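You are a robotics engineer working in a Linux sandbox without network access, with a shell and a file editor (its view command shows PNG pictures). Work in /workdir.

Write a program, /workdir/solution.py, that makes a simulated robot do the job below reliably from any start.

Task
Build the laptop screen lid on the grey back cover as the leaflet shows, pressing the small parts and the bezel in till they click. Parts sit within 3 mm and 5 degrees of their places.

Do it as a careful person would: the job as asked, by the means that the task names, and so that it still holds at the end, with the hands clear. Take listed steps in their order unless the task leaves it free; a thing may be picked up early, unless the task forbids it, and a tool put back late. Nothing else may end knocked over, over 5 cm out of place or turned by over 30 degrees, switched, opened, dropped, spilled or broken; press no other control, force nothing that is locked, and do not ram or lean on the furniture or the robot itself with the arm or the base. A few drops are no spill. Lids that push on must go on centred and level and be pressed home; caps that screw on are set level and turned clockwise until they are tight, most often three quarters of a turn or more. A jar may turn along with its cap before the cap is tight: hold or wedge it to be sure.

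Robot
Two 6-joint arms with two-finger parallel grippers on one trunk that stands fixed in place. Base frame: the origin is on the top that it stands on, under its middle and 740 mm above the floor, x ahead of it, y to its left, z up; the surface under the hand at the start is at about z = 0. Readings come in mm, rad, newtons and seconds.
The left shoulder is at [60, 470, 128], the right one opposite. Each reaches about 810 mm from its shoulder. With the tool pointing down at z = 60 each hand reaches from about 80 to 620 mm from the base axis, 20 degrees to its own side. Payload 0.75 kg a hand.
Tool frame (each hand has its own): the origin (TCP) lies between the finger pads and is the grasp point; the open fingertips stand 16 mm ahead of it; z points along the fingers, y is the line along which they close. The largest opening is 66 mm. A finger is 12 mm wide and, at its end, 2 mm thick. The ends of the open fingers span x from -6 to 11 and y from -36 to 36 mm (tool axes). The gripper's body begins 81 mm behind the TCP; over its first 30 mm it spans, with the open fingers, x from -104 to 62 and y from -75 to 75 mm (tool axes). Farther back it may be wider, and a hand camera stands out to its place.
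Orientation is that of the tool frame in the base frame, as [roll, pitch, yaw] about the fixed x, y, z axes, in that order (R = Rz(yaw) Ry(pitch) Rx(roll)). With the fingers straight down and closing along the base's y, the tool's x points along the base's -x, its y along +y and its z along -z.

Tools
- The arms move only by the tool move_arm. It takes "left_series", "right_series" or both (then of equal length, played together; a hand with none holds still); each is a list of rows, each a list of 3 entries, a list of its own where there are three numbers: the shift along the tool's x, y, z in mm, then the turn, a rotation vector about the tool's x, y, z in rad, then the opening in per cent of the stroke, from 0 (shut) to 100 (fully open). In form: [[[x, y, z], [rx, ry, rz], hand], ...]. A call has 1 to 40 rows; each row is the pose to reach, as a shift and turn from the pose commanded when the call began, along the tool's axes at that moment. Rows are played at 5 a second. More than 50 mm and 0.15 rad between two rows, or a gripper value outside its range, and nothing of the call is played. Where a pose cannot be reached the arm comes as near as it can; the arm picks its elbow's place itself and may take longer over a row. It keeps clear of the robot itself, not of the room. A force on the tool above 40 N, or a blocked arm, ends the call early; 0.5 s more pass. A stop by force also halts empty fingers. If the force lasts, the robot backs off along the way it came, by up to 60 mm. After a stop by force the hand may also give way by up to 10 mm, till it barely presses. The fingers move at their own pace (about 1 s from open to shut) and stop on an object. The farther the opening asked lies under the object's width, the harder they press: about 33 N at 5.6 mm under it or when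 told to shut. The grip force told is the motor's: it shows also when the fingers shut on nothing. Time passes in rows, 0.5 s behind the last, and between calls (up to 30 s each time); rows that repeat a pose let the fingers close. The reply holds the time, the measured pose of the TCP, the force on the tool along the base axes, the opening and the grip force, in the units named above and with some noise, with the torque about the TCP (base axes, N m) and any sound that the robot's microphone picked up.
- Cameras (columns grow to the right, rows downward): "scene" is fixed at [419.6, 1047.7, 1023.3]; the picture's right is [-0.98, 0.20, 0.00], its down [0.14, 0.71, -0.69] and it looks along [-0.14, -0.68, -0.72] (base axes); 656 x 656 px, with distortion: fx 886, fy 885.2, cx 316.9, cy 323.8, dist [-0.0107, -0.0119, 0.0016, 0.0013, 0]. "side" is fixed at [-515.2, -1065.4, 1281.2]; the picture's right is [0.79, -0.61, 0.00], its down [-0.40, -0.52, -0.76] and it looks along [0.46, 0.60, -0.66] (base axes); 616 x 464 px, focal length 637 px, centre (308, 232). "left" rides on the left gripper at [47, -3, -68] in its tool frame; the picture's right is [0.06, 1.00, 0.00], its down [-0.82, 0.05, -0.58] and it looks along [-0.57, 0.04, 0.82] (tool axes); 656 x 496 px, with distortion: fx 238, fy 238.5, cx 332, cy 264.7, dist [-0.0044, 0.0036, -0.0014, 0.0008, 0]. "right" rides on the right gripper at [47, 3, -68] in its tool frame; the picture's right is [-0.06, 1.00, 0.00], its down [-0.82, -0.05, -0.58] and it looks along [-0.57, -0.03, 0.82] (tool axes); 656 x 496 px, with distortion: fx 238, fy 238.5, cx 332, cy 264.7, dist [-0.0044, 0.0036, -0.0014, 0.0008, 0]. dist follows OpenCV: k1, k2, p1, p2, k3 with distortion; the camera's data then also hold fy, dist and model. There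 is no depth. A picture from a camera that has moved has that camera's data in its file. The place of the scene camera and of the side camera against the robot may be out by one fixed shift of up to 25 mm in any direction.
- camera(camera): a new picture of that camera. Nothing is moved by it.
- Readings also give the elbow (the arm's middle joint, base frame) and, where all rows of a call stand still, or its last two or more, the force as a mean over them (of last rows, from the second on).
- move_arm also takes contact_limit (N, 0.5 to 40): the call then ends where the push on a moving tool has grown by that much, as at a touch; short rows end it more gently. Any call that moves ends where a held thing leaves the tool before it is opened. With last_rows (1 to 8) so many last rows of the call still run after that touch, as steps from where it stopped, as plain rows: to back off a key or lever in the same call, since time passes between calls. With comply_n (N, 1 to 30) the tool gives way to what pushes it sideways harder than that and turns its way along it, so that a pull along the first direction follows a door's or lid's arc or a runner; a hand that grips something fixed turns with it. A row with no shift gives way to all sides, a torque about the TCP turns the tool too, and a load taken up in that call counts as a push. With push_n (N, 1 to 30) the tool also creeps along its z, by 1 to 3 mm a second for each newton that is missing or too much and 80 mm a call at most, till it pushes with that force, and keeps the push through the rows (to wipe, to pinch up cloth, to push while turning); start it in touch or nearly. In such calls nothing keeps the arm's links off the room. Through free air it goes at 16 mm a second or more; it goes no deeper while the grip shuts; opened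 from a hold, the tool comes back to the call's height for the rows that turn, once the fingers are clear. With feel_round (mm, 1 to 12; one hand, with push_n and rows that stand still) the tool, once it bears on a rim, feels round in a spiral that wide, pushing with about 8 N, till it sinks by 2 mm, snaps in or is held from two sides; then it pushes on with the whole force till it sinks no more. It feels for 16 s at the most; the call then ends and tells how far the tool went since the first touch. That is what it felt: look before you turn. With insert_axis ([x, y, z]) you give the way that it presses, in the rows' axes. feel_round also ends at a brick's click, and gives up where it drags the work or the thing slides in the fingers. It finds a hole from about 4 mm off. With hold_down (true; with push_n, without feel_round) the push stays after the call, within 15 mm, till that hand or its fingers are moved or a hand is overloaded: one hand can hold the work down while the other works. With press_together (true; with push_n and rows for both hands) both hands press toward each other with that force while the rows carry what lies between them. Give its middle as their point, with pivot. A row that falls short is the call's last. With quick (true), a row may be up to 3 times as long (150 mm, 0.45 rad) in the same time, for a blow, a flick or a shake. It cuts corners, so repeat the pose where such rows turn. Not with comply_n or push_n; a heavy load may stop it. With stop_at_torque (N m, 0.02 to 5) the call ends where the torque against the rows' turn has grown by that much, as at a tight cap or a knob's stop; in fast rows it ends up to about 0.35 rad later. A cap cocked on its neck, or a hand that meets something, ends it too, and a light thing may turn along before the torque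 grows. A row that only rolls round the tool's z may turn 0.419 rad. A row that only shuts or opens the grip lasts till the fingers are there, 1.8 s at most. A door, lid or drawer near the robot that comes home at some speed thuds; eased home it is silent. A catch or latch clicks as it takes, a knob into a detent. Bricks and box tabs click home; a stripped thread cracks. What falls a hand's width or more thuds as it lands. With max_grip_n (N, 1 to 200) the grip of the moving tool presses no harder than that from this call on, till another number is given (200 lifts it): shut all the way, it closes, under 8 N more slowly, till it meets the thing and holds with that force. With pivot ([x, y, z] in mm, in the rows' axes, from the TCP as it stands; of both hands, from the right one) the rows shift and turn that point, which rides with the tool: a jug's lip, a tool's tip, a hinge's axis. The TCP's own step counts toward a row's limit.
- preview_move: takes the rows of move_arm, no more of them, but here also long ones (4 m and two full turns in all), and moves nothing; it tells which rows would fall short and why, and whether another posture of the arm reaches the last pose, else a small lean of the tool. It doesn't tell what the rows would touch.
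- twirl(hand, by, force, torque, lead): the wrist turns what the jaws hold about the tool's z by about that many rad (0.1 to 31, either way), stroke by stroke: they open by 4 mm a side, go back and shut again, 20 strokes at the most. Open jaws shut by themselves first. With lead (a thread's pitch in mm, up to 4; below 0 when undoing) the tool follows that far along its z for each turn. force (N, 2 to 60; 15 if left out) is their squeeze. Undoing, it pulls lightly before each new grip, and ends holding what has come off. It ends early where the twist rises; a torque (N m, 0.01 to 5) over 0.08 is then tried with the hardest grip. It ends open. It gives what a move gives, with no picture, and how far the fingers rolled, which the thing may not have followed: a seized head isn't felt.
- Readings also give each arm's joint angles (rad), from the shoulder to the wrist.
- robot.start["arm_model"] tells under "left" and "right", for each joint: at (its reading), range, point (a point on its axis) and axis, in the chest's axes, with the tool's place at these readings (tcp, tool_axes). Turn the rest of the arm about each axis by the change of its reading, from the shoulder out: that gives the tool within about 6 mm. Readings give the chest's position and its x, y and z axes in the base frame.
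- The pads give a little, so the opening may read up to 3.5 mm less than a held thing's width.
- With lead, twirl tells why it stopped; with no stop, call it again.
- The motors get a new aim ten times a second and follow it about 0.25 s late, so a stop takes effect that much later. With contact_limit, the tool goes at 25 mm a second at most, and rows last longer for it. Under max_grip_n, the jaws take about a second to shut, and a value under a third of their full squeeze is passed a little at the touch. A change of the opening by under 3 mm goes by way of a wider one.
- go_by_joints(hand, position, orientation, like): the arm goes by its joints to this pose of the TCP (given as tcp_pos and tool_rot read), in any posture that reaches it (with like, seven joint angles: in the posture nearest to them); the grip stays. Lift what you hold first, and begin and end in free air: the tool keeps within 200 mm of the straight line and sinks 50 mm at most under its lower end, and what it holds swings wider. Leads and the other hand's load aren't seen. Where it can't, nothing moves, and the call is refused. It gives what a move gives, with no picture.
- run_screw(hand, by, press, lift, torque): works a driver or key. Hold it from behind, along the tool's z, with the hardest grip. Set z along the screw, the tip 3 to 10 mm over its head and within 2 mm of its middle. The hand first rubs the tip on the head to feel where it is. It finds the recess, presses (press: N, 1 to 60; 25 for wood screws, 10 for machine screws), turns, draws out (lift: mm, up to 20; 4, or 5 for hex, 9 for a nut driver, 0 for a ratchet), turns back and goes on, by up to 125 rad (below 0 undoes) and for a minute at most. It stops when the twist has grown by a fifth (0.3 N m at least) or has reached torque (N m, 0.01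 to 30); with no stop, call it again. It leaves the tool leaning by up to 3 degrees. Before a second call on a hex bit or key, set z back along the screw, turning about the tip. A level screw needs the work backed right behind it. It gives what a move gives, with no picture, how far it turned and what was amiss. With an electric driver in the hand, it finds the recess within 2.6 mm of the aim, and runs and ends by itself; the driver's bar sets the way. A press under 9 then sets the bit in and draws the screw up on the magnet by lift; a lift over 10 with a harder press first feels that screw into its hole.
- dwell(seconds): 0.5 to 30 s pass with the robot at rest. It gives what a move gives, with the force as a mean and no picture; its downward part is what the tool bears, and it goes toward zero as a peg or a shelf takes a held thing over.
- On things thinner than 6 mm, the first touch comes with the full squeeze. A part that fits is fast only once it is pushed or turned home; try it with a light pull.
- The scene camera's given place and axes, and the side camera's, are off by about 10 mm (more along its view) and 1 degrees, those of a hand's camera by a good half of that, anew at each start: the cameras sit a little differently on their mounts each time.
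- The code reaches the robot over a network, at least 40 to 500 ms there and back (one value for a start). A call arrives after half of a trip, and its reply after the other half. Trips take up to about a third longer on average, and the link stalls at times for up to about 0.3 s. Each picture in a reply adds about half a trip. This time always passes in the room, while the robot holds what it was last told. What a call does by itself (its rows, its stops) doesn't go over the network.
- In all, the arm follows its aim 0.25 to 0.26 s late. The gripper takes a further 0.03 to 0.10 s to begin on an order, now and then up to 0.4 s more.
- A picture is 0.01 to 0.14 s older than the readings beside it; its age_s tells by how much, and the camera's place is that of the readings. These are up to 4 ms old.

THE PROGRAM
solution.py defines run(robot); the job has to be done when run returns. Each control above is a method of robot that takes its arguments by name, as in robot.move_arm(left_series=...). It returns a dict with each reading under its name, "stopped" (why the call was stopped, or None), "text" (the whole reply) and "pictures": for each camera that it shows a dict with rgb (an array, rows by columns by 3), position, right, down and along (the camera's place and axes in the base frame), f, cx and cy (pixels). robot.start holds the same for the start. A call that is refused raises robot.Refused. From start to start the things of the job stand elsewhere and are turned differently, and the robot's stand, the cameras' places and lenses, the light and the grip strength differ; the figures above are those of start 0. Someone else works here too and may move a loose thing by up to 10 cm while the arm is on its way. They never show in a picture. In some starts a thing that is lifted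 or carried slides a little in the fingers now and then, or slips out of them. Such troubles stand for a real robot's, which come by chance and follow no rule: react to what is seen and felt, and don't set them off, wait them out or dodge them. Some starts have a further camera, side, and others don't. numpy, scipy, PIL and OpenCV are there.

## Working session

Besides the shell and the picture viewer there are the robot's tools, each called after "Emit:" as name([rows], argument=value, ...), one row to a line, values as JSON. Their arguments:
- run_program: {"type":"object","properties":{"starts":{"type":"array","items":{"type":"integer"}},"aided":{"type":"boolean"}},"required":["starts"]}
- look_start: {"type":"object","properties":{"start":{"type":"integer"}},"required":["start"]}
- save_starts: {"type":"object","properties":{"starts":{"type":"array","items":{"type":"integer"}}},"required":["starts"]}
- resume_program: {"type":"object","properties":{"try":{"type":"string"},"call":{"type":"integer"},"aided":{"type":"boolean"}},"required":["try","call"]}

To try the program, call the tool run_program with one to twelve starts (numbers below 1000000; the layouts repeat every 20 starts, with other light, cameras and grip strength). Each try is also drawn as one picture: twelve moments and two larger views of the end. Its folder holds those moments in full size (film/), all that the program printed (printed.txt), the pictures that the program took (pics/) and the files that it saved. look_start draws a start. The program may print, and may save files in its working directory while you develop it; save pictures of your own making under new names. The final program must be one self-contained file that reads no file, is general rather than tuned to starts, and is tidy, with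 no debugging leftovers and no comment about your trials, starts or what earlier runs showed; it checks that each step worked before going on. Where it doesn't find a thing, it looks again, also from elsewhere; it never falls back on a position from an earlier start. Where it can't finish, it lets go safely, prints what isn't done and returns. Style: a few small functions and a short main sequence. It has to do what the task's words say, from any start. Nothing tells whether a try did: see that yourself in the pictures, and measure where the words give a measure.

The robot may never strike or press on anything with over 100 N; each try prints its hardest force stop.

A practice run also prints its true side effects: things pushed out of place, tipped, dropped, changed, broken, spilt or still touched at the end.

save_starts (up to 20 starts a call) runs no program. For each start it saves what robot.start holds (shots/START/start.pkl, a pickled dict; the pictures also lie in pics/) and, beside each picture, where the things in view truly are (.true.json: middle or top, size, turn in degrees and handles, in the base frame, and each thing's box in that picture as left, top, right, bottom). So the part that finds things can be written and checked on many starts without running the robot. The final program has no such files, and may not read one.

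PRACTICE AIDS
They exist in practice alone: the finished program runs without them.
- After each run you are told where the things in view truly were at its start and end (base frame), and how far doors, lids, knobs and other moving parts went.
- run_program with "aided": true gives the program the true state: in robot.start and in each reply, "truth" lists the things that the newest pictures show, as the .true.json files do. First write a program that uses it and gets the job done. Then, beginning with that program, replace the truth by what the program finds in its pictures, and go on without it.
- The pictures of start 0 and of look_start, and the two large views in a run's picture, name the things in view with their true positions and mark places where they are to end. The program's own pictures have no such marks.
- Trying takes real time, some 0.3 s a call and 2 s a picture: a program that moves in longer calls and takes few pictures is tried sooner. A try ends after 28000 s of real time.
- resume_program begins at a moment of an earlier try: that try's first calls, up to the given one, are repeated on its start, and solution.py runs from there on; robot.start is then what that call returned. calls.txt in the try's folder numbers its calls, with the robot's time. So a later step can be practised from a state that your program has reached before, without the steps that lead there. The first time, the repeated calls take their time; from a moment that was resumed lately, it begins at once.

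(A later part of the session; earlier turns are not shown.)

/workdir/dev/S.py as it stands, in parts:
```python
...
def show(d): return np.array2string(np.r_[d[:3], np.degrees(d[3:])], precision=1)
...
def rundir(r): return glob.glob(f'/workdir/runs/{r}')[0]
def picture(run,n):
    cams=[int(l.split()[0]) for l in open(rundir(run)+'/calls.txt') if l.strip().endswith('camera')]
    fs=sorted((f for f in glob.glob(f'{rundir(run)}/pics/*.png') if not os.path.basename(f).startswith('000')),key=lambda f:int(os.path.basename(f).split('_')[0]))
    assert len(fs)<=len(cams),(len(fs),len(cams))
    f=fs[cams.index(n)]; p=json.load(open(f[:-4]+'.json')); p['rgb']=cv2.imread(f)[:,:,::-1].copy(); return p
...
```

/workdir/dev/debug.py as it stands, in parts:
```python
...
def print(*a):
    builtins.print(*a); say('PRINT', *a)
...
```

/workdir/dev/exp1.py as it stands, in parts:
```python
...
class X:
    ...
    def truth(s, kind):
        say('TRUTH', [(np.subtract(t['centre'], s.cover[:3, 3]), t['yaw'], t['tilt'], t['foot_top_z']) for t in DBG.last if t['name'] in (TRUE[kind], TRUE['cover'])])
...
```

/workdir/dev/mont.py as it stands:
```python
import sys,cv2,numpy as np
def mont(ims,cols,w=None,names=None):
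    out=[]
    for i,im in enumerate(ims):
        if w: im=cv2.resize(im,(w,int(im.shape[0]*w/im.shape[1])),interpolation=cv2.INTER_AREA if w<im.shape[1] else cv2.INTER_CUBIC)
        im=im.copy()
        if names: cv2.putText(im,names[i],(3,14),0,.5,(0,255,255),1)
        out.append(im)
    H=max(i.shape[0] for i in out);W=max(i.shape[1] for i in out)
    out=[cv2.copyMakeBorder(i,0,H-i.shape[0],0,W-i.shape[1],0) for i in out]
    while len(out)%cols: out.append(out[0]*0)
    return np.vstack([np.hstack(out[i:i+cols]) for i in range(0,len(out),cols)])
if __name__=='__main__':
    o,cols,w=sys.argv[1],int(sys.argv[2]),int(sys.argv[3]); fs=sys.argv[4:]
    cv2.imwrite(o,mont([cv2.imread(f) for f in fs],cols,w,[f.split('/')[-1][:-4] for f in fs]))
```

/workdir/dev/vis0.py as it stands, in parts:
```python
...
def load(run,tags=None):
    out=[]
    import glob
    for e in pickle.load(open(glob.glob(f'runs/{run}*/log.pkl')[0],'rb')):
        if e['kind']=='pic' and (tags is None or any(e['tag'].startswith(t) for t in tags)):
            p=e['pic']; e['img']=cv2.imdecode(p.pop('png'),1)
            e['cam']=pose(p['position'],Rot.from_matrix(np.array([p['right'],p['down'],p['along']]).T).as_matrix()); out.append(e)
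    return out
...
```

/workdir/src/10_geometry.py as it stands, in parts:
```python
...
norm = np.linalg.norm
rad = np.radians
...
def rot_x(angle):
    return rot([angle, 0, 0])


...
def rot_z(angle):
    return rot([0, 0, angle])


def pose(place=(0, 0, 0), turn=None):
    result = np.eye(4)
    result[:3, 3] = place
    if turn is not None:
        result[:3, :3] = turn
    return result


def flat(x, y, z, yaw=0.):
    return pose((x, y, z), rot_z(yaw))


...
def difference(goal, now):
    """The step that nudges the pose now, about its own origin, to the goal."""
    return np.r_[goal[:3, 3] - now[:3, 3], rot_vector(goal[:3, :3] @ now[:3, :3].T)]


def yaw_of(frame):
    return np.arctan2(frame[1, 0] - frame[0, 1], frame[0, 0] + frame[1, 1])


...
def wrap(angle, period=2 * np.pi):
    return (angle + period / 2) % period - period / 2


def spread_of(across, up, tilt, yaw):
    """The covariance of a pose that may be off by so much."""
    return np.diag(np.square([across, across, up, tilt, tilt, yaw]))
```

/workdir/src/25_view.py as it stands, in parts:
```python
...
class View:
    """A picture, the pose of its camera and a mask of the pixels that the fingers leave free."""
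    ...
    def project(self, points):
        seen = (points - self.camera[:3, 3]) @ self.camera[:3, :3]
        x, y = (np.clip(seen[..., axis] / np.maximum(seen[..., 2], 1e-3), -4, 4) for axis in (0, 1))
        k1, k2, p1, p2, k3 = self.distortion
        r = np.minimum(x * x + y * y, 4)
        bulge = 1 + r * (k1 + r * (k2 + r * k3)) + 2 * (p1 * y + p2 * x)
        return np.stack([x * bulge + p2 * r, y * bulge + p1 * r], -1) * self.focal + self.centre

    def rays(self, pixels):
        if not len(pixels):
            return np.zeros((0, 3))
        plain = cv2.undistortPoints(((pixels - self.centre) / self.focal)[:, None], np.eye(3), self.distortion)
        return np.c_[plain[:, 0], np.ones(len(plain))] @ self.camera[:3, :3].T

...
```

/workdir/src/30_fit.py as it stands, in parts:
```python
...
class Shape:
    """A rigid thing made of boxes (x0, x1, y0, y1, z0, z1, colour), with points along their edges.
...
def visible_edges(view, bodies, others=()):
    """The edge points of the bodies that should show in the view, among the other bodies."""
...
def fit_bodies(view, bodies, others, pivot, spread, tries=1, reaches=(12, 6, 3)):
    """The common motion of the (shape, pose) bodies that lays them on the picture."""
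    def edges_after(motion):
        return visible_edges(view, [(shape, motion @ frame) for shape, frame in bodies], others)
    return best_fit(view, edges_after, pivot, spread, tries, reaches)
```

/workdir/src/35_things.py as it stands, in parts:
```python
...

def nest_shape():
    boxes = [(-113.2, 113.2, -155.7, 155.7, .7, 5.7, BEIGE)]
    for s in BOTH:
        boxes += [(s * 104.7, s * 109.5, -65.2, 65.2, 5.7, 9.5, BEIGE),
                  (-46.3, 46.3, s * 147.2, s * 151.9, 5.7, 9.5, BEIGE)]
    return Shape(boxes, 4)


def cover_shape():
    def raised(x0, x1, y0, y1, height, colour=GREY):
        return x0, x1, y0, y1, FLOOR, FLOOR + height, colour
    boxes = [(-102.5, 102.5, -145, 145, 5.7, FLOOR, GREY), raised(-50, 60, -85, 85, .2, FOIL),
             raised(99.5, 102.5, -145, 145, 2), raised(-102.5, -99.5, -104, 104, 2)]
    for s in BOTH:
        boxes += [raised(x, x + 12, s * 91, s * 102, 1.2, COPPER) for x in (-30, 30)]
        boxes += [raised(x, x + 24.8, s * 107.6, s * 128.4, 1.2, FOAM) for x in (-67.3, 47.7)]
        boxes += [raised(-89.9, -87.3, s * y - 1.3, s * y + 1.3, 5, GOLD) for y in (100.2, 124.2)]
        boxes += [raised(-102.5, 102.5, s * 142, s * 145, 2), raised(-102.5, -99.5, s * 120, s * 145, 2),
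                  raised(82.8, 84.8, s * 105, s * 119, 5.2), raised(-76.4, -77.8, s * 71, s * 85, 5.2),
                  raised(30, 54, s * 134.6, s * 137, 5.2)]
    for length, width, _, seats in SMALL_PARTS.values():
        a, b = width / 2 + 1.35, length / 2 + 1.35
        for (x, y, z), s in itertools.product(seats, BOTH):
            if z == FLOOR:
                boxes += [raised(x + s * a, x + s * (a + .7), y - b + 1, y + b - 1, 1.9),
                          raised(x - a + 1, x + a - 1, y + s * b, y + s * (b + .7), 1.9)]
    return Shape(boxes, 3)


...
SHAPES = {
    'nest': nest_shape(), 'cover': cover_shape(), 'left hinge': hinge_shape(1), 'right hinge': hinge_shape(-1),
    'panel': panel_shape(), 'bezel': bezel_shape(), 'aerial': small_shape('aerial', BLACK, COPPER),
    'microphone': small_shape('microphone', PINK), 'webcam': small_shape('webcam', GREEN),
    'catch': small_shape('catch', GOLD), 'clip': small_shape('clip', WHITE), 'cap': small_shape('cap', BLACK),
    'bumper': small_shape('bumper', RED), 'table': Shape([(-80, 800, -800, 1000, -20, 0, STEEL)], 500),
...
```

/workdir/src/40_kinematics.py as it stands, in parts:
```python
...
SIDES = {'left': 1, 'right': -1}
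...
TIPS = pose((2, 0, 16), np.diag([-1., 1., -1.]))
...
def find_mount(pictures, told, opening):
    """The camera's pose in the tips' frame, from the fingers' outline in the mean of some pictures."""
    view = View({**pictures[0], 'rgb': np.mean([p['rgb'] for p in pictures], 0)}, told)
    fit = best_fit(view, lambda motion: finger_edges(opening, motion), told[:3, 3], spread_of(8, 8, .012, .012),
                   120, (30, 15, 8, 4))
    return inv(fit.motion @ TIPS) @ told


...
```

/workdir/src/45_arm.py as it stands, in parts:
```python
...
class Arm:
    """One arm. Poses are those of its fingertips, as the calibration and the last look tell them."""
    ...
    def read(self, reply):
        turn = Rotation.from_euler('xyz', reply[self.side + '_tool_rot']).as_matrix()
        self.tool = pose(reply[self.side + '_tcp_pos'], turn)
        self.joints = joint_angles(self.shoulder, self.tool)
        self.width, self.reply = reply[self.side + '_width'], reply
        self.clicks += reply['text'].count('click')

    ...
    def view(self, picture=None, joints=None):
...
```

```bash
cd /workdir && cat > src/50_search.py <<'E'
# ---------------------------------------------------------------- searching pictures for things

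class TopView:
    """A view as from straight above: rows run along x and columns along y, scale mm apart, at one height."""

    def __init__(self, view, height, scale):
        eye, ray = view.camera[:3, 3], view.rays(view.centre[None] * [1, .65])[0]
        above = max(eye[2] - height, 40)
        half = min(1.15 * above, 400)
        self.scale, self.corner = scale, np.r_[eye[:2] + ray[:2] * above / max(-ray[2], .3) - half, height]
        cells = np.indices((int(2 * half / scale),) * 2).transpose(1, 2, 0)
        pixels = view.project(self.places(cells)).astype('f4')
        blurred = cv2.GaussianBlur(view.smooth, (0, 0), .35 * scale * view.focal[0] / above)
        self.rgb = cv2.remap(blurred, pixels, None, cv2.INTER_LINEAR, borderMode=cv2.BORDER_REPLICATE)
        self.free = cv2.erode(cv2.remap(view.free, pixels, None, cv2.INTER_NEAREST), np.ones((3, 3), 'u1'))

    def places(self, cells):
        return self.corner + np.asarray(cells) @ np.eye(2, 3) * self.scale

    def edge_field(self):
        """Complex numbers whose size tells how clear an edge is, and whose angle is twice its normal's."""
        slopes = cv2.Sobel(self.rgb, -1, 0, 1) + 1j * cv2.Sobel(self.rgb, -1, 1, 0)
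        field = np.square(slopes / (self.rgb.mean(2, keepdims=True) + 25)).sum(2)
        return field / (abs(field) + .35) * self.free


@functools.lru_cache(None)
def outline(kind, scale):
    """The edges that a thing shows from straight above."""
    blank = {'rgb': np.zeros((400, 400, 3)), 'f': 5000 / scale, 'cx': 200, 'cy': 200}
    return visible_edges(View(blank, pose((0, 0, 5000), rot_x(np.pi))), [(SHAPES[kind], np.eye(4))])


def match_outline(view, kind, height, yaws):
    """The best (score, pose) matches of a thing's outline in the view, if its underside is at that height."""
    scale = 1.3 if 'hinge' in kind else 4.
    edges = outline(kind, scale)
    level = np.median(edges.points[:, 2])
    top = TopView(view, height + level, scale)
    field, half = top.edge_field(), int(norm(edges.points, axis=1).max() / scale) + 3
    best, best_yaw = np.zeros(field.shape, 'f4'), np.zeros(field.shape)
    for yaw in yaws:
        cells = (edges.points @ rot_z(yaw).T / scale + half).round().astype(int)
        stencil = np.zeros((2 * half + 1,) * 2, 'c8')
        np.add.at(stencil, (cells[:, 0], cells[:, 1]),
                  -np.exp(2j * (yaw + np.arctan2(edges.along[:, 1], edges.along[:, 0]))) / len(cells))
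        score = sum(cv2.filter2D(part(field), -1, part(stencil), borderType=cv2.BORDER_CONSTANT)
                    for part in (np.real, np.imag))
        best_yaw[score > best] = yaw
        best = np.maximum(best, score)
    peaks = np.argwhere((best == cv2.dilate(best, np.ones((9, 9)))) & (best > .15))
    return sorted(((best[tuple(cell)], flat(*top.places(cell)[:2], height, best_yaw[tuple(cell)])) for cell in peaks),
                  key=lambda match: -match[0])[:3]
E
cat > dev/R.py <<'E'
from S import *
TRUE = {'aerial': 'copper aerial', 'microphone': 'pink microphone', 'webcam': 'green webcam board', 'catch': 'gold lid catch', 'clip': 'white wire clip', 'cap': 'hinge cap', 'bumper': 'red bumper',
        'left hinge': 'left lid hinge', 'right hinge': 'right lid hinge', 'panel': 'new display panel', 'bezel': 'new black bezel', 'cover': 'grey back cover'}
def tpose(kind, t):
    T = flat(*t['centre'][:2], 0, rad(t['yaw'] + 90))
    if 'hinge' in kind: T = T @ pose((-35, -4 if 'left' in kind else 4, 0))
    if kind in ('panel', 'bezel'): T[2, 3] = t['centre'][2] - t['size'][2] / 2
    return T
class Rec:
    def __init__(s,k):
        s.run=f'01[23]_start{k}';r=pickle.load(open(rundir(s.run)+'/rec.pkl','rb'));s.start=r['start']
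        s.start['pictures']={side:json.load(open(rundir(s.run)+f'/pics/000_{side}.json')) for side in SIDES}
        s.shots=[(tag,side,{**picture(s.run,n),'n':n},q) for tag,side,n,q,_ in r['shots']];s.truth={}
        for kind,name in TRUE.items():
            L=s.truth[kind]=[]
            for t in r['truth']+sum([x[4] for x in r['shots']],[]):
                if t['name']==name and all(norm(tpose(kind,t)-T)>4 for T in L): L.append(tpose(kind,t))
        s.arms={side:Arm(s,side) for side in SIDES};f=f'/workdir/dev/cache/m{k}.pkl'
        if not os.path.exists(f): pickle.dump({side:find_mount([p for t,sd,p,q in s.shots if sd==side and t=='survey'],TIPS@A.mount,66) for side,A in s.arms.items()},open(f,'wb'))
        for side,m in pickle.load(open(f,'rb')).items(): s.arms[side].mount=m
    def views(s,tag='survey',side=None):
        out=[]
        for t,sd,p,q in s.shots:
            if tag in (t,None) and side in (sd,None): v=s.arms[sd].view(p,q);v.n=p['n'];out.append(v)
        return out
E
mkdir -p dev/cache; cat > dev/t.py <<'E'
from R import *
for k in range(40,60):
    r=Rec(k);t=time.time();out=[]
    for side in SIDES:
        vs=r.views(side=side)
        ms=sorted([(s,v.n,T) for v in vs for s,T in match_outline(v,'nest',0,rad(np.arange(-15,16,2.5)))],key=lambda m:-m[0])
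        good=[m for m in ms if norm(m[2]-r.truth['cover'][0])<60];bad=[m for m in ms if norm(m[2]-r.truth['cover'][0])>=60]
        out.append(f"{good[0][0]:.2f}/{bad[0][0]:.2f} {show(difference(good[0][2],r.truth['cover'][0])[[0,1,2,5]])}")
    vs=r.views(side='left')
    ms=sorted([(s,v.n,T) for v in vs for s,T in match_outline(v,'panel',12,rad(np.arange(0,180,3)))],key=lambda m:-m[0])
    good=[m for m in ms if norm(m[2]-r.truth['panel'][0])<60];bad=[m for m in ms if norm(m[2]-r.truth['panel'][0])>=60]
    print(k,*out,f'panel {good[0][0]:.2f}/{bad[0][0]:.2f}',round(time.time()-t,1))
E
python3 dev/t.py
```

```text
40 0.39/0.45 [-17.2   7.1   0.    2.5] 0.45/0.52 [-16.5   6.9   0.    5. ] panel 0.73/0.50 4.3
41 0.55/0.42 [10.7 10.4  0.   0. ] 0.49/0.51 [  2.5 -22.2   0.    0. ] panel 0.52/0.59 2.9
42 0.61/0.49 [-4.9  7.1  0.   0. ] 0.60/0.52 [  8.7 -23.6   0.    5. ] panel 0.55/0.53 2.9
43 0.56/0.43 [-11.9   3.4   0.    2.5] 0.68/0.51 [13.8 -3.4  0.   0. ] panel 0.81/0.55 3.3
44 0.42/0.46 [ 23.4 -15.1   0.   -2.5] 0.60/0.54 [ 6.7 13.6  0.   0. ] panel 0.62/0.51 2.8
45 0.67/0.45 [21.4  2.   0.  -2.5] 0.73/0.45 [ 0.3 21.1  0.  -5. ] panel 0.71/0.61 4.2
46 0.58/0.47 [15.  -8.5  0.  -2.5] 0.63/0.51 [3.8 0.1 0.  0. ] panel 0.55/0.50 4.4
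47 0.47/0.46 [-20.4  19.6   0.   -2.5] 0.54/0.54 [-8.9  7.9  0.  -5. ] panel 0.60/0.44 4.2
48 0.64/0.44 [-11.2   4.9   0.   -2.5] 0.69/0.50 [ 3.8 -6.7  0.   0. ] panel 0.70/0.57 4.4
49 0.66/0.45 [-1.3 -6.   0.  -5. ] 0.70/0.52 [ 7.6  3.8  0.  -5. ] panel 0.56/0.49 4.3
50 0.51/0.45 [ 0.8 -8.5  0.  -5. ] 0.49/0.49 [-3.2 -0.4  0.  -2.5] panel 0.56/0.49 4.4
51 0.52/0.44 [ 3.6  4.3  0.  -2.5] 0.49/0.59 [ 40.2 -28.4   0.   -2.5] panel 0.59/0.52 4.4
52 0.79/0.49 [ 3.9 -6.1  0.   0. ] 0.63/0.51 [-17.7   3.6   0.   -2.5] panel 0.79/0.56 2.8
53 0.50/0.44 [-22.1 -18.    0.   -2.5] 0.44/0.47 [-3.5 21.7  0.   0. ] panel 0.69/0.53 3.1
54 0.40/0.46 [-29.9  -2.5   0.    0. ] 0.38/0.52 [-21.8 -12.4   0.   -2.5] panel 0.74/0.55 3.6
55 0.47/0.43 [-3.2 21.1  0.   0. ] 0.65/0.47 [ 3.5 16.9  0.   2.5] panel 0.65/0.59 2.9
56 0.75/0.55 [10.  -0.3  0.   0. ] 0.69/0.58 [-17.3   8.7   0.    0. ] panel 0.76/0.54 3.5
57 0.52/0.51 [10.6  0.6  0.   0. ] 0.57/0.45 [-6.3 10.6  0.  -2.5] panel 0.53/0.52 4.4
58 0.45/0.46 [-3.6 10.4  0.   2.5] 0.46/0.53 [-4.6  1.9  0.   7.5] panel 0.72/0.59 3.8
59 0.58/0.47 [21.7 -1.9  0.   0. ] 0.59/0.49 [-11.   24.4   0.   -2.5] panel 0.62/0.46 3.4
```

```bash
cd /workdir && cat > dev/t.py <<'E'
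from R import *
r=Rec(54);vs=r.views()
wr('v',mont([v.rgb for v in vs],4,400,[str(v.n) for v in vs]))
E
python3 dev/t.py
```

```text
(no output)
```

View /workdir/view/v.png

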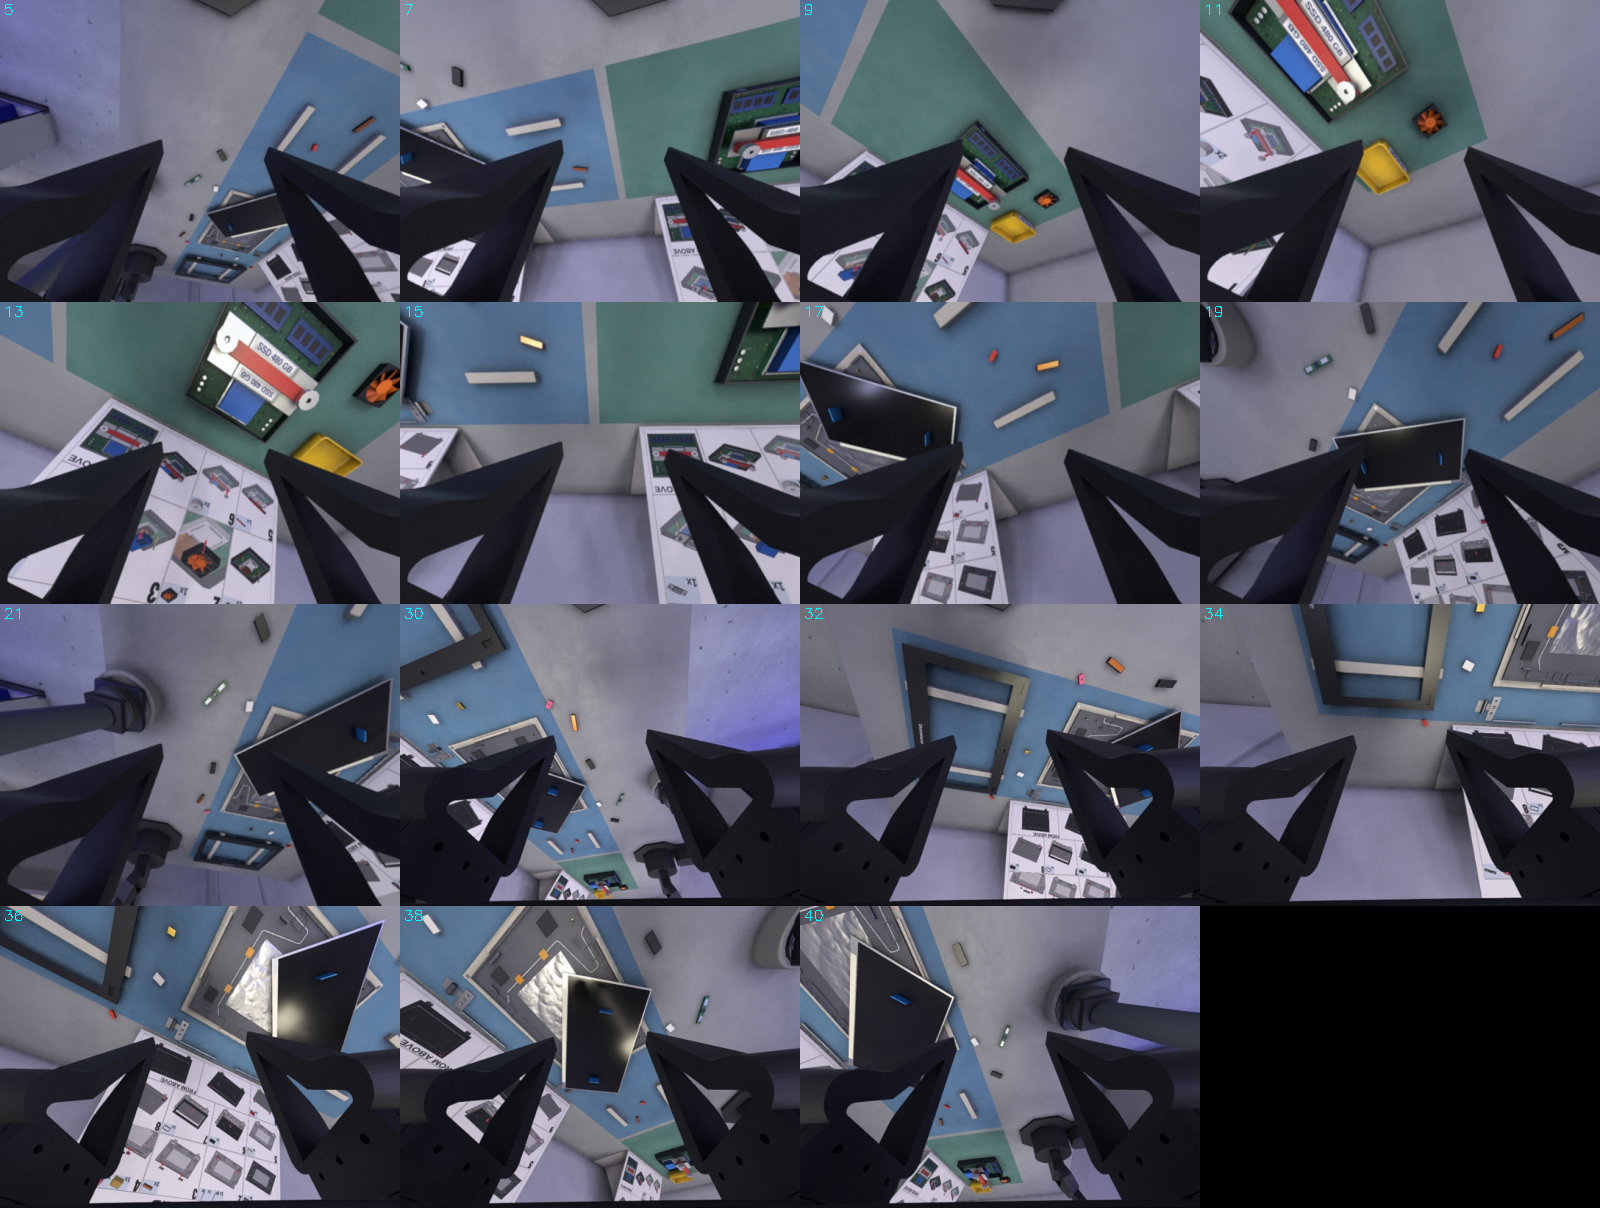

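```bash
cd /workdir && python3 - <<'E'
s=open('src/35_things.py').read()
s=s.replace('''def nest_shape():
''','''def nest_boxes():
''').replace("    return Shape(boxes, 4)\n","    return boxes\n").replace("def cover_shape():","def cover_boxes():").replace("    return Shape(boxes, 3)\n","    return boxes\n")
s=s.replace("'nest': nest_shape(), 'cover': cover_shape(),","'nest': Shape(nest_boxes() + cover_boxes(), 3.5), 'cover': Shape(cover_boxes(), 3),\n   ")
open('src/35_things.py','w').write(s)
s=open('src/50_search.py').read()
s=s.replace('''        score = sum(cv2.filter2D(part(field), -1, part(stencil), borderType=cv2.BORDER_CONSTANT)
                    for part in (np.real, np.imag))
''','''        layers = (field.real, stencil.real), (field.imag, stencil.imag), (-.25 * top.free.astype('f4'), abs(stencil))
        score = sum(cv2.filter2D(layer, -1, weights, borderType=cv2.BORDER_CONSTANT) for layer, weights in layers)
''').replace("(best > .15)","(best > .05)")
open('src/50_search.py','w').write(s)
E
cat > dev/t.py <<'E'
from R import *
def verify(vs,kind,z,yaws,n,tries,flip=False):
    ms=sorted([(s,v,T) for v in vs for s,T in match_outline(v,kind,z,yaws)],key=lambda m:-m[0])[:n];out=[]
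    for s,v,T in ms:
        for U in [T]+[T@flat(0,0,0,np.pi)]*flip:
            f=fit_bodies(v,[(SHAPES[kind],U)],[],U[:3,3],spread_of(6,8,.05,.04),tries,(16,8,4,3));out.append((f.score,f.support,s,f.motion@U))
    return sorted(out,key=lambda m:-m[0]*m[1]**.5)
def rep(ms,T):
    good=[m for m in ms if norm(m[3]-T)<60 and abs(wrap(yaw_of(m[3])-yaw_of(T)))<.3]+[(0,0,0,T)];bad=[m for m in ms if not any(m is g for g in good)]+[(0,0,0)]
    return f"{good[0][0]:.2f},{good[0][1]:.0f},{good[0][2]:.2f}/{bad[0][0]:.2f},{bad[0][1]:.0f},{bad[0][2]:.2f} {show(difference(good[0][3],T)).replace('  ',' ')}"
for k in map(int,sys.argv[1:]):
    r=Rec(k);t=time.time()
    out=[rep(verify(r.views(side=side),'nest',0,rad(np.arange(-15,16,2.5)),5,4),r.truth['cover'][0]) for side in SIDES]
    print(k,*out,'panel',rep(verify(r.views(side='left'),'panel',12,rad(np.arange(0,180,3)),5,4,True),r.truth['panel'][0]).split()[0],round(time.time()-t,1))
E
export OMP_NUM_THREADS=1 OPENBLAS_NUM_THREADS=1; python3 dev/t.py $(seq 40 49) & python3 dev/t.py $(seq 50 59) > /tmp/b; wait; cat /tmp/b
```

```text
40 0.47,491,0.20/0.38,334,0.20 [ -0.6 11.5 -10.2  2.1 -1.4 -2.4] 0.54,512,0.17/0.30,372,0.14 [ 4.5 -2.2 -1.1 -0.5 -0.4 0.2] panel 0.94,734,0.50/0.65,494,0.41 11.4
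41 0.60,618,0.29/0.22,240,0.17 [15.  3.8 0.4 0.8 -1.6 2.6] 0.70,628,0.34/0.36,395,0.17 [ 2.8 -18.9 -2.3 -2.6  1.  -1.5] panel 0.90,593,0.34/0.67,446,0.34 9.9
42 0.74,721,0.44/0.41,390,0.17 [ 1.4 3. -0.8 -0.3 1.6 2.9] 0.83,722,0.42/0.00,0,0.00 [ 10. -16.9 -4.3 -4.1 -1.1  3.2] panel 0.87,664,0.36/0.68,484,0.34 10.0
43 0.75,690,0.30/0.18,166,0.16 [-1.3 -6.8 3.6 -1.7 1.4 2. ] 0.81,754,0.49/0.00,0,0.00 [ 7.8 -1.8 0.6 -0.9 -1.2 -0.4] panel 0.85,532,0.56/0.67,470,0.35 10.8
44 0.44,355,0.15/0.35,363,0.16 [11.6 1.9 -4.  2.4 -2.7 -3.1] 0.61,692,0.27/0.29,261,0.18 [ 3.8 4.9 1.8 0.3 -1.6 -1.1] panel 0.90,619,0.35/0.67,407,0.35 11.6
45 0.77,767,0.35/0.00,0,0.00 [12.9 -1.2 5.7 1.8 -2.5 -2.3] 0.77,684,0.42/0.00,0,0.00 [-3.5 19.8 2.2 3.3 0.9 -4.3] panel 0.87,619,0.47/0.66,471,0.47 8.7
46 0.74,591,0.27/0.35,322,0.26 [ 14.5 -10.5  2.7  0.3 -4.3 -1.4] 0.79,631,0.38/0.21,159,0.16 [ 8.2 4.1 1.5 0. -1.4 -0.3] panel 0.94,548,0.40/0.61,507,0.34 8.4
47 0.54,537,0.25/0.35,264,0.13 [-7.4 14. -7.7 1.5 2.5 -0.3] 0.58,551,0.29/0.24,166,0.16 [-7.4 7.9 -0.1 2.5 2.1 -5.3] panel 0.89,643,0.39/0.67,432,0.27 8.3
48 0.85,724,0.43/0.59,424,0.20 [-7.9 4.3 -4.9 0.9 1.9 -1.4] 0.82,678,0.48/0.28,281,0.15 [ 7.7 -5. -1.6 -1.3 -0.8 -1. ] panel 0.87,558,0.50/0.66,541,0.36 9.5
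49 0.86,707,0.47/0.38,359,0.18 [ 2.1 -7. -1.1 0.5 -1.8 -3.1] 0.75,730,0.35/0.22,108,0.16 [11.4 2.1 3.5 1.2 -0.3 -5.5] panel 0.94,668,0.36/0.62,401,0.39 10.0
50 0.52,465,0.24/0.37,324,0.24 [ 2.2 -14.9 -0.3 -0.2 -2.  -2.1] 0.60,592,0.26/0.34,301,0.15 [-3.7 2.5 0.1 1.  1.7 -1.2] panel 0.91,559,0.33/0.62,345,0.37 9.1
51 0.66,448,0.21/0.35,265,0.18 [-1.2 -1.9 -1.3 0.4 -0.2 -0. ] 0.69,693,0.19/0.31,289,0.21 [ 32.9 -24.3  3.8 -4.  -4.6 -2.5] panel 0.90,625,0.41/0.61,509,0.32 7.5
52 0.81,704,0.52/0.35,295,0.24 [ 6.5 -7.6 1.4 -0.6 -1.4 0.7] 0.86,733,0.42/0.57,467,0.16 [-12.  3.8 -0.7  1.9  3.7 -3.2] panel 0.85,609,0.55/0.63,486,0.32 7.6
53 0.46,492,0.20/0.35,277,0.16 [-20.2 -20.1 -4.4 -1.7  1.6 -2.1] 0.50,548,0.21/0.35,185,0.14 [-1.7 12.9 1.4 1.2 -0.4 0.7] panel 0.88,565,0.49/0.64,502,0.29 7.8
54 0.00,0,0.00/0.25,232,0.18 [0. 0. 0. 0. 0. 0.] 0.77,267,0.16/0.25,189,0.15 [10.6 -3.5 -7.8 -1.9 1.3 -2. ] panel 0.87,568,0.53/0.62,434,0.53 10.2
55 0.77,685,0.33/0.27,265,0.15 [ 1.1 13.5 -8.9 1.8 1.5 0.8] 0.82,766,0.47/0.00,0,0.00 [ 2.5 13.6 -0.1 1.1 -0.8 3.1] panel 0.91,985,0.44/0.66,647,0.44 10.6
56 0.81,745,0.46/0.36,278,0.19 [ 3.3 -2.  2. -0.2 -0.3 -0.1] 0.74,708,0.37/0.35,403,0.18 [-12.6  6.1  5.9  1.8  2.5  0.3] panel 0.96,896,0.52/0.67,578,0.52 10.3
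57 0.63,646,0.24/0.37,270,0.18 [ 3.9 -0.1 3.9 -0.2 -0.8 1. ] 0.66,672,0.27/0.28,283,0.14 [-12.5  0.8 -3.7  1.7  2.7 -3.2] panel 0.80,619,0.35/0.67,396,0.31 11.7
58 0.45,373,0.12/0.39,351,0.14 [ 9.3 3.9 -4.3 2. -1.9 -1.2] 0.49,410,0.14/0.33,230,0.14 [ -4.2 -14.2 -7.5  0.4 -2.  2.6] panel 0.92,720,0.50/0.63,515,0.35 11.3
59 0.60,547,0.33/0.34,269,0.23 [14.2 -4.6 0.4 0.7 -3. -1.3] 0.73,689,0.32/0.35,339,0.21 [-8.8 12.8 7.5 3.7 3.5 -3.4] panel 0.86,676,0.34/0.60,415,0.34 8.3
```

```bash
cd /workdir && ls -la . src dev && wc -l src/*.py dev/*.py
```

```text
.:
total 92
drwxr-xr-x  9 agent agent  4096 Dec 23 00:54 .
drwxr-xr-x 22 root  root   4096 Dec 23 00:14 ..
drwxr-xr-x  3 agent agent  4096 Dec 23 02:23 dev
drwxr-xr-x  2 agent agent  4096 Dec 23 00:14 pics
drwxr-xr-x 35 agent agent  4096 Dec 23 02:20 runs
drwxr-xr-x 22 agent agent  4096 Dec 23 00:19 shots
-rw-r--r--  1 agent agent 47282 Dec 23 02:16 solution.py
drwxr-xr-x  2 agent agent  4096 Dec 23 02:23 src
drwxr-xr-x  3 agent agent  4096 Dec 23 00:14 start0
drwxr-xr-x  2 agent agent  4096 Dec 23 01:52 view

dev:
total 239748
drwxr-xr-x 3 agent agent      4096 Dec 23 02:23 .
drwxr-xr-x 9 agent agent      4096 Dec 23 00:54 ..
-rw-r--r-- 1 agent agent      1759 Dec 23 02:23 R.py
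-rw-r--r-- 1 agent agent      1980 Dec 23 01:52 S.py
-rw-r--r-- 1 agent agent       942 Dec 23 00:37 a1.py
-rw-r--r-- 1 agent agent      2478 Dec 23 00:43 ba.py
-rw-r--r-- 1 agent agent      3637 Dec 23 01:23 ba2.py
-rw-r--r-- 1 agent agent      2744 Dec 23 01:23 ba3.py
-rw-r--r-- 1 agent agent 165291978 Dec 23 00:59 ba5c.pkl
-rw-r--r-- 1 agent agent      1384 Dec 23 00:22 base0.py
-rw-r--r-- 1 agent agent      3023 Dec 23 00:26 base1.py
-rwxr-xr-x 1 agent agent       359 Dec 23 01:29 build.sh
drwxr-xr-x 2 agent agent      4096 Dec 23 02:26 cache
-rw-r--r-- 1 agent agent       795 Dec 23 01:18 cal5.pkl
-rw-r--r-- 1 agent agent      1290 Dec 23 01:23 cal5.py
-rw-r--r-- 1 agent agent  74200512 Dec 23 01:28 cov.pkl
-rw-r--r-- 1 agent agent      2121 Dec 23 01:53 debug.py
-rw-r--r-- 1 agent agent      2929 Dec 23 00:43 edge0.py
-rw-r--r-- 1 agent agent      8773 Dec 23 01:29 exp1.py
-rw-r--r-- 1 agent agent      6145 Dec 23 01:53 exp2.py
-rw-r--r-- 1 agent agent      1440 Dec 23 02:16 exp3.py
-rw-r--r-- 1 agent agent   5858186 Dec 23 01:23 hinge.pkl
-rw-r--r-- 1 agent agent      1588 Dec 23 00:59 kin.py
-rw-r--r-- 1 agent agent      2092 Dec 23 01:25 lib.py
-rw-r--r-- 1 agent agent      1335 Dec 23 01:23 m_bezel.py
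-rw-r--r-- 1 agent agent      3756 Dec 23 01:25 m_finger.py
-rw-r--r-- 1 agent agent      1800 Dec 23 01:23 m_hinge.py
-rw-r--r-- 1 agent agent      1207 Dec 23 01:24 m_panel.py
-rw-r--r-- 1 agent agent       822 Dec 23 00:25 mont.py
-rwxr-xr-x 1 agent agent       273 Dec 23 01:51 o.sh
-rw-r--r-- 1 agent agent       579 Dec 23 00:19 survey.py
-rw-r--r-- 1 agent agent      1110 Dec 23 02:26 t.py
-rw-r--r-- 1 agent agent       762 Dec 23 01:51 v.py
-rw-r--r-- 1 agent agent      1930 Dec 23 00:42 vis0.py

src:
total 68
drwxr-xr-x 2 agent agent 4096 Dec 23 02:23 .
drwxr-xr-x 9 agent agent 4096 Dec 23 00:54 ..
-rw-r--r-- 1 agent agent  569 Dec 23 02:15 00_head.py
-rw-r--r-- 1 agent agent 1616 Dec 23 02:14 10_geometry.py
-rw-r--r-- 1 agent agent 2465 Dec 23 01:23 25_view.py
-rw-r--r-- 1 agent agent 9115 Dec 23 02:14 30_fit.py
-rw-r--r-- 1 agent agent 4715 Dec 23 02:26 35_things.py
-rw-r--r-- 1 agent agent 5858 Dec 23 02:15 40_kinematics.py
-rw-r--r-- 1 agent agent 2059 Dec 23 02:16 42_room.py
-rw-r--r-- 1 agent agent 8553 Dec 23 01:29 45_arm.py
-rw-r--r-- 1 agent agent 3101 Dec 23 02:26 50_search.py
   14 src/00_head.py
   70 src/10_geometry.py
   45 src/25_view.py
  158 src/30_fit.py
   88 src/35_things.py
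  102 src/40_kinematics.py
   49 src/42_room.py
  163 src/45_arm.py
   53 src/50_search.py
   25 dev/R.py
   33 dev/S.py
   16 dev/a1.py
   38 dev/ba.py
   47 dev/ba2.py
   31 dev/ba3.py
   24 dev/base0.py
   57 dev/base1.py
   18 dev/cal5.py
   35 dev/debug.py
   54 dev/edge0.py
  110 dev/exp1.py
   70 dev/exp2.py
   19 dev/exp3.py
   20 dev/kin.py
   33 dev/lib.py
   21 dev/m_bezel.py
   51 dev/m_finger.py
   29 dev/m_hinge.py
   17 dev/m_panel.py
   15 dev/mont.py
    9 dev/survey.py
   14 dev/t.py
   11 dev/v.py
   35 dev/vis0.py
 1574 total
```

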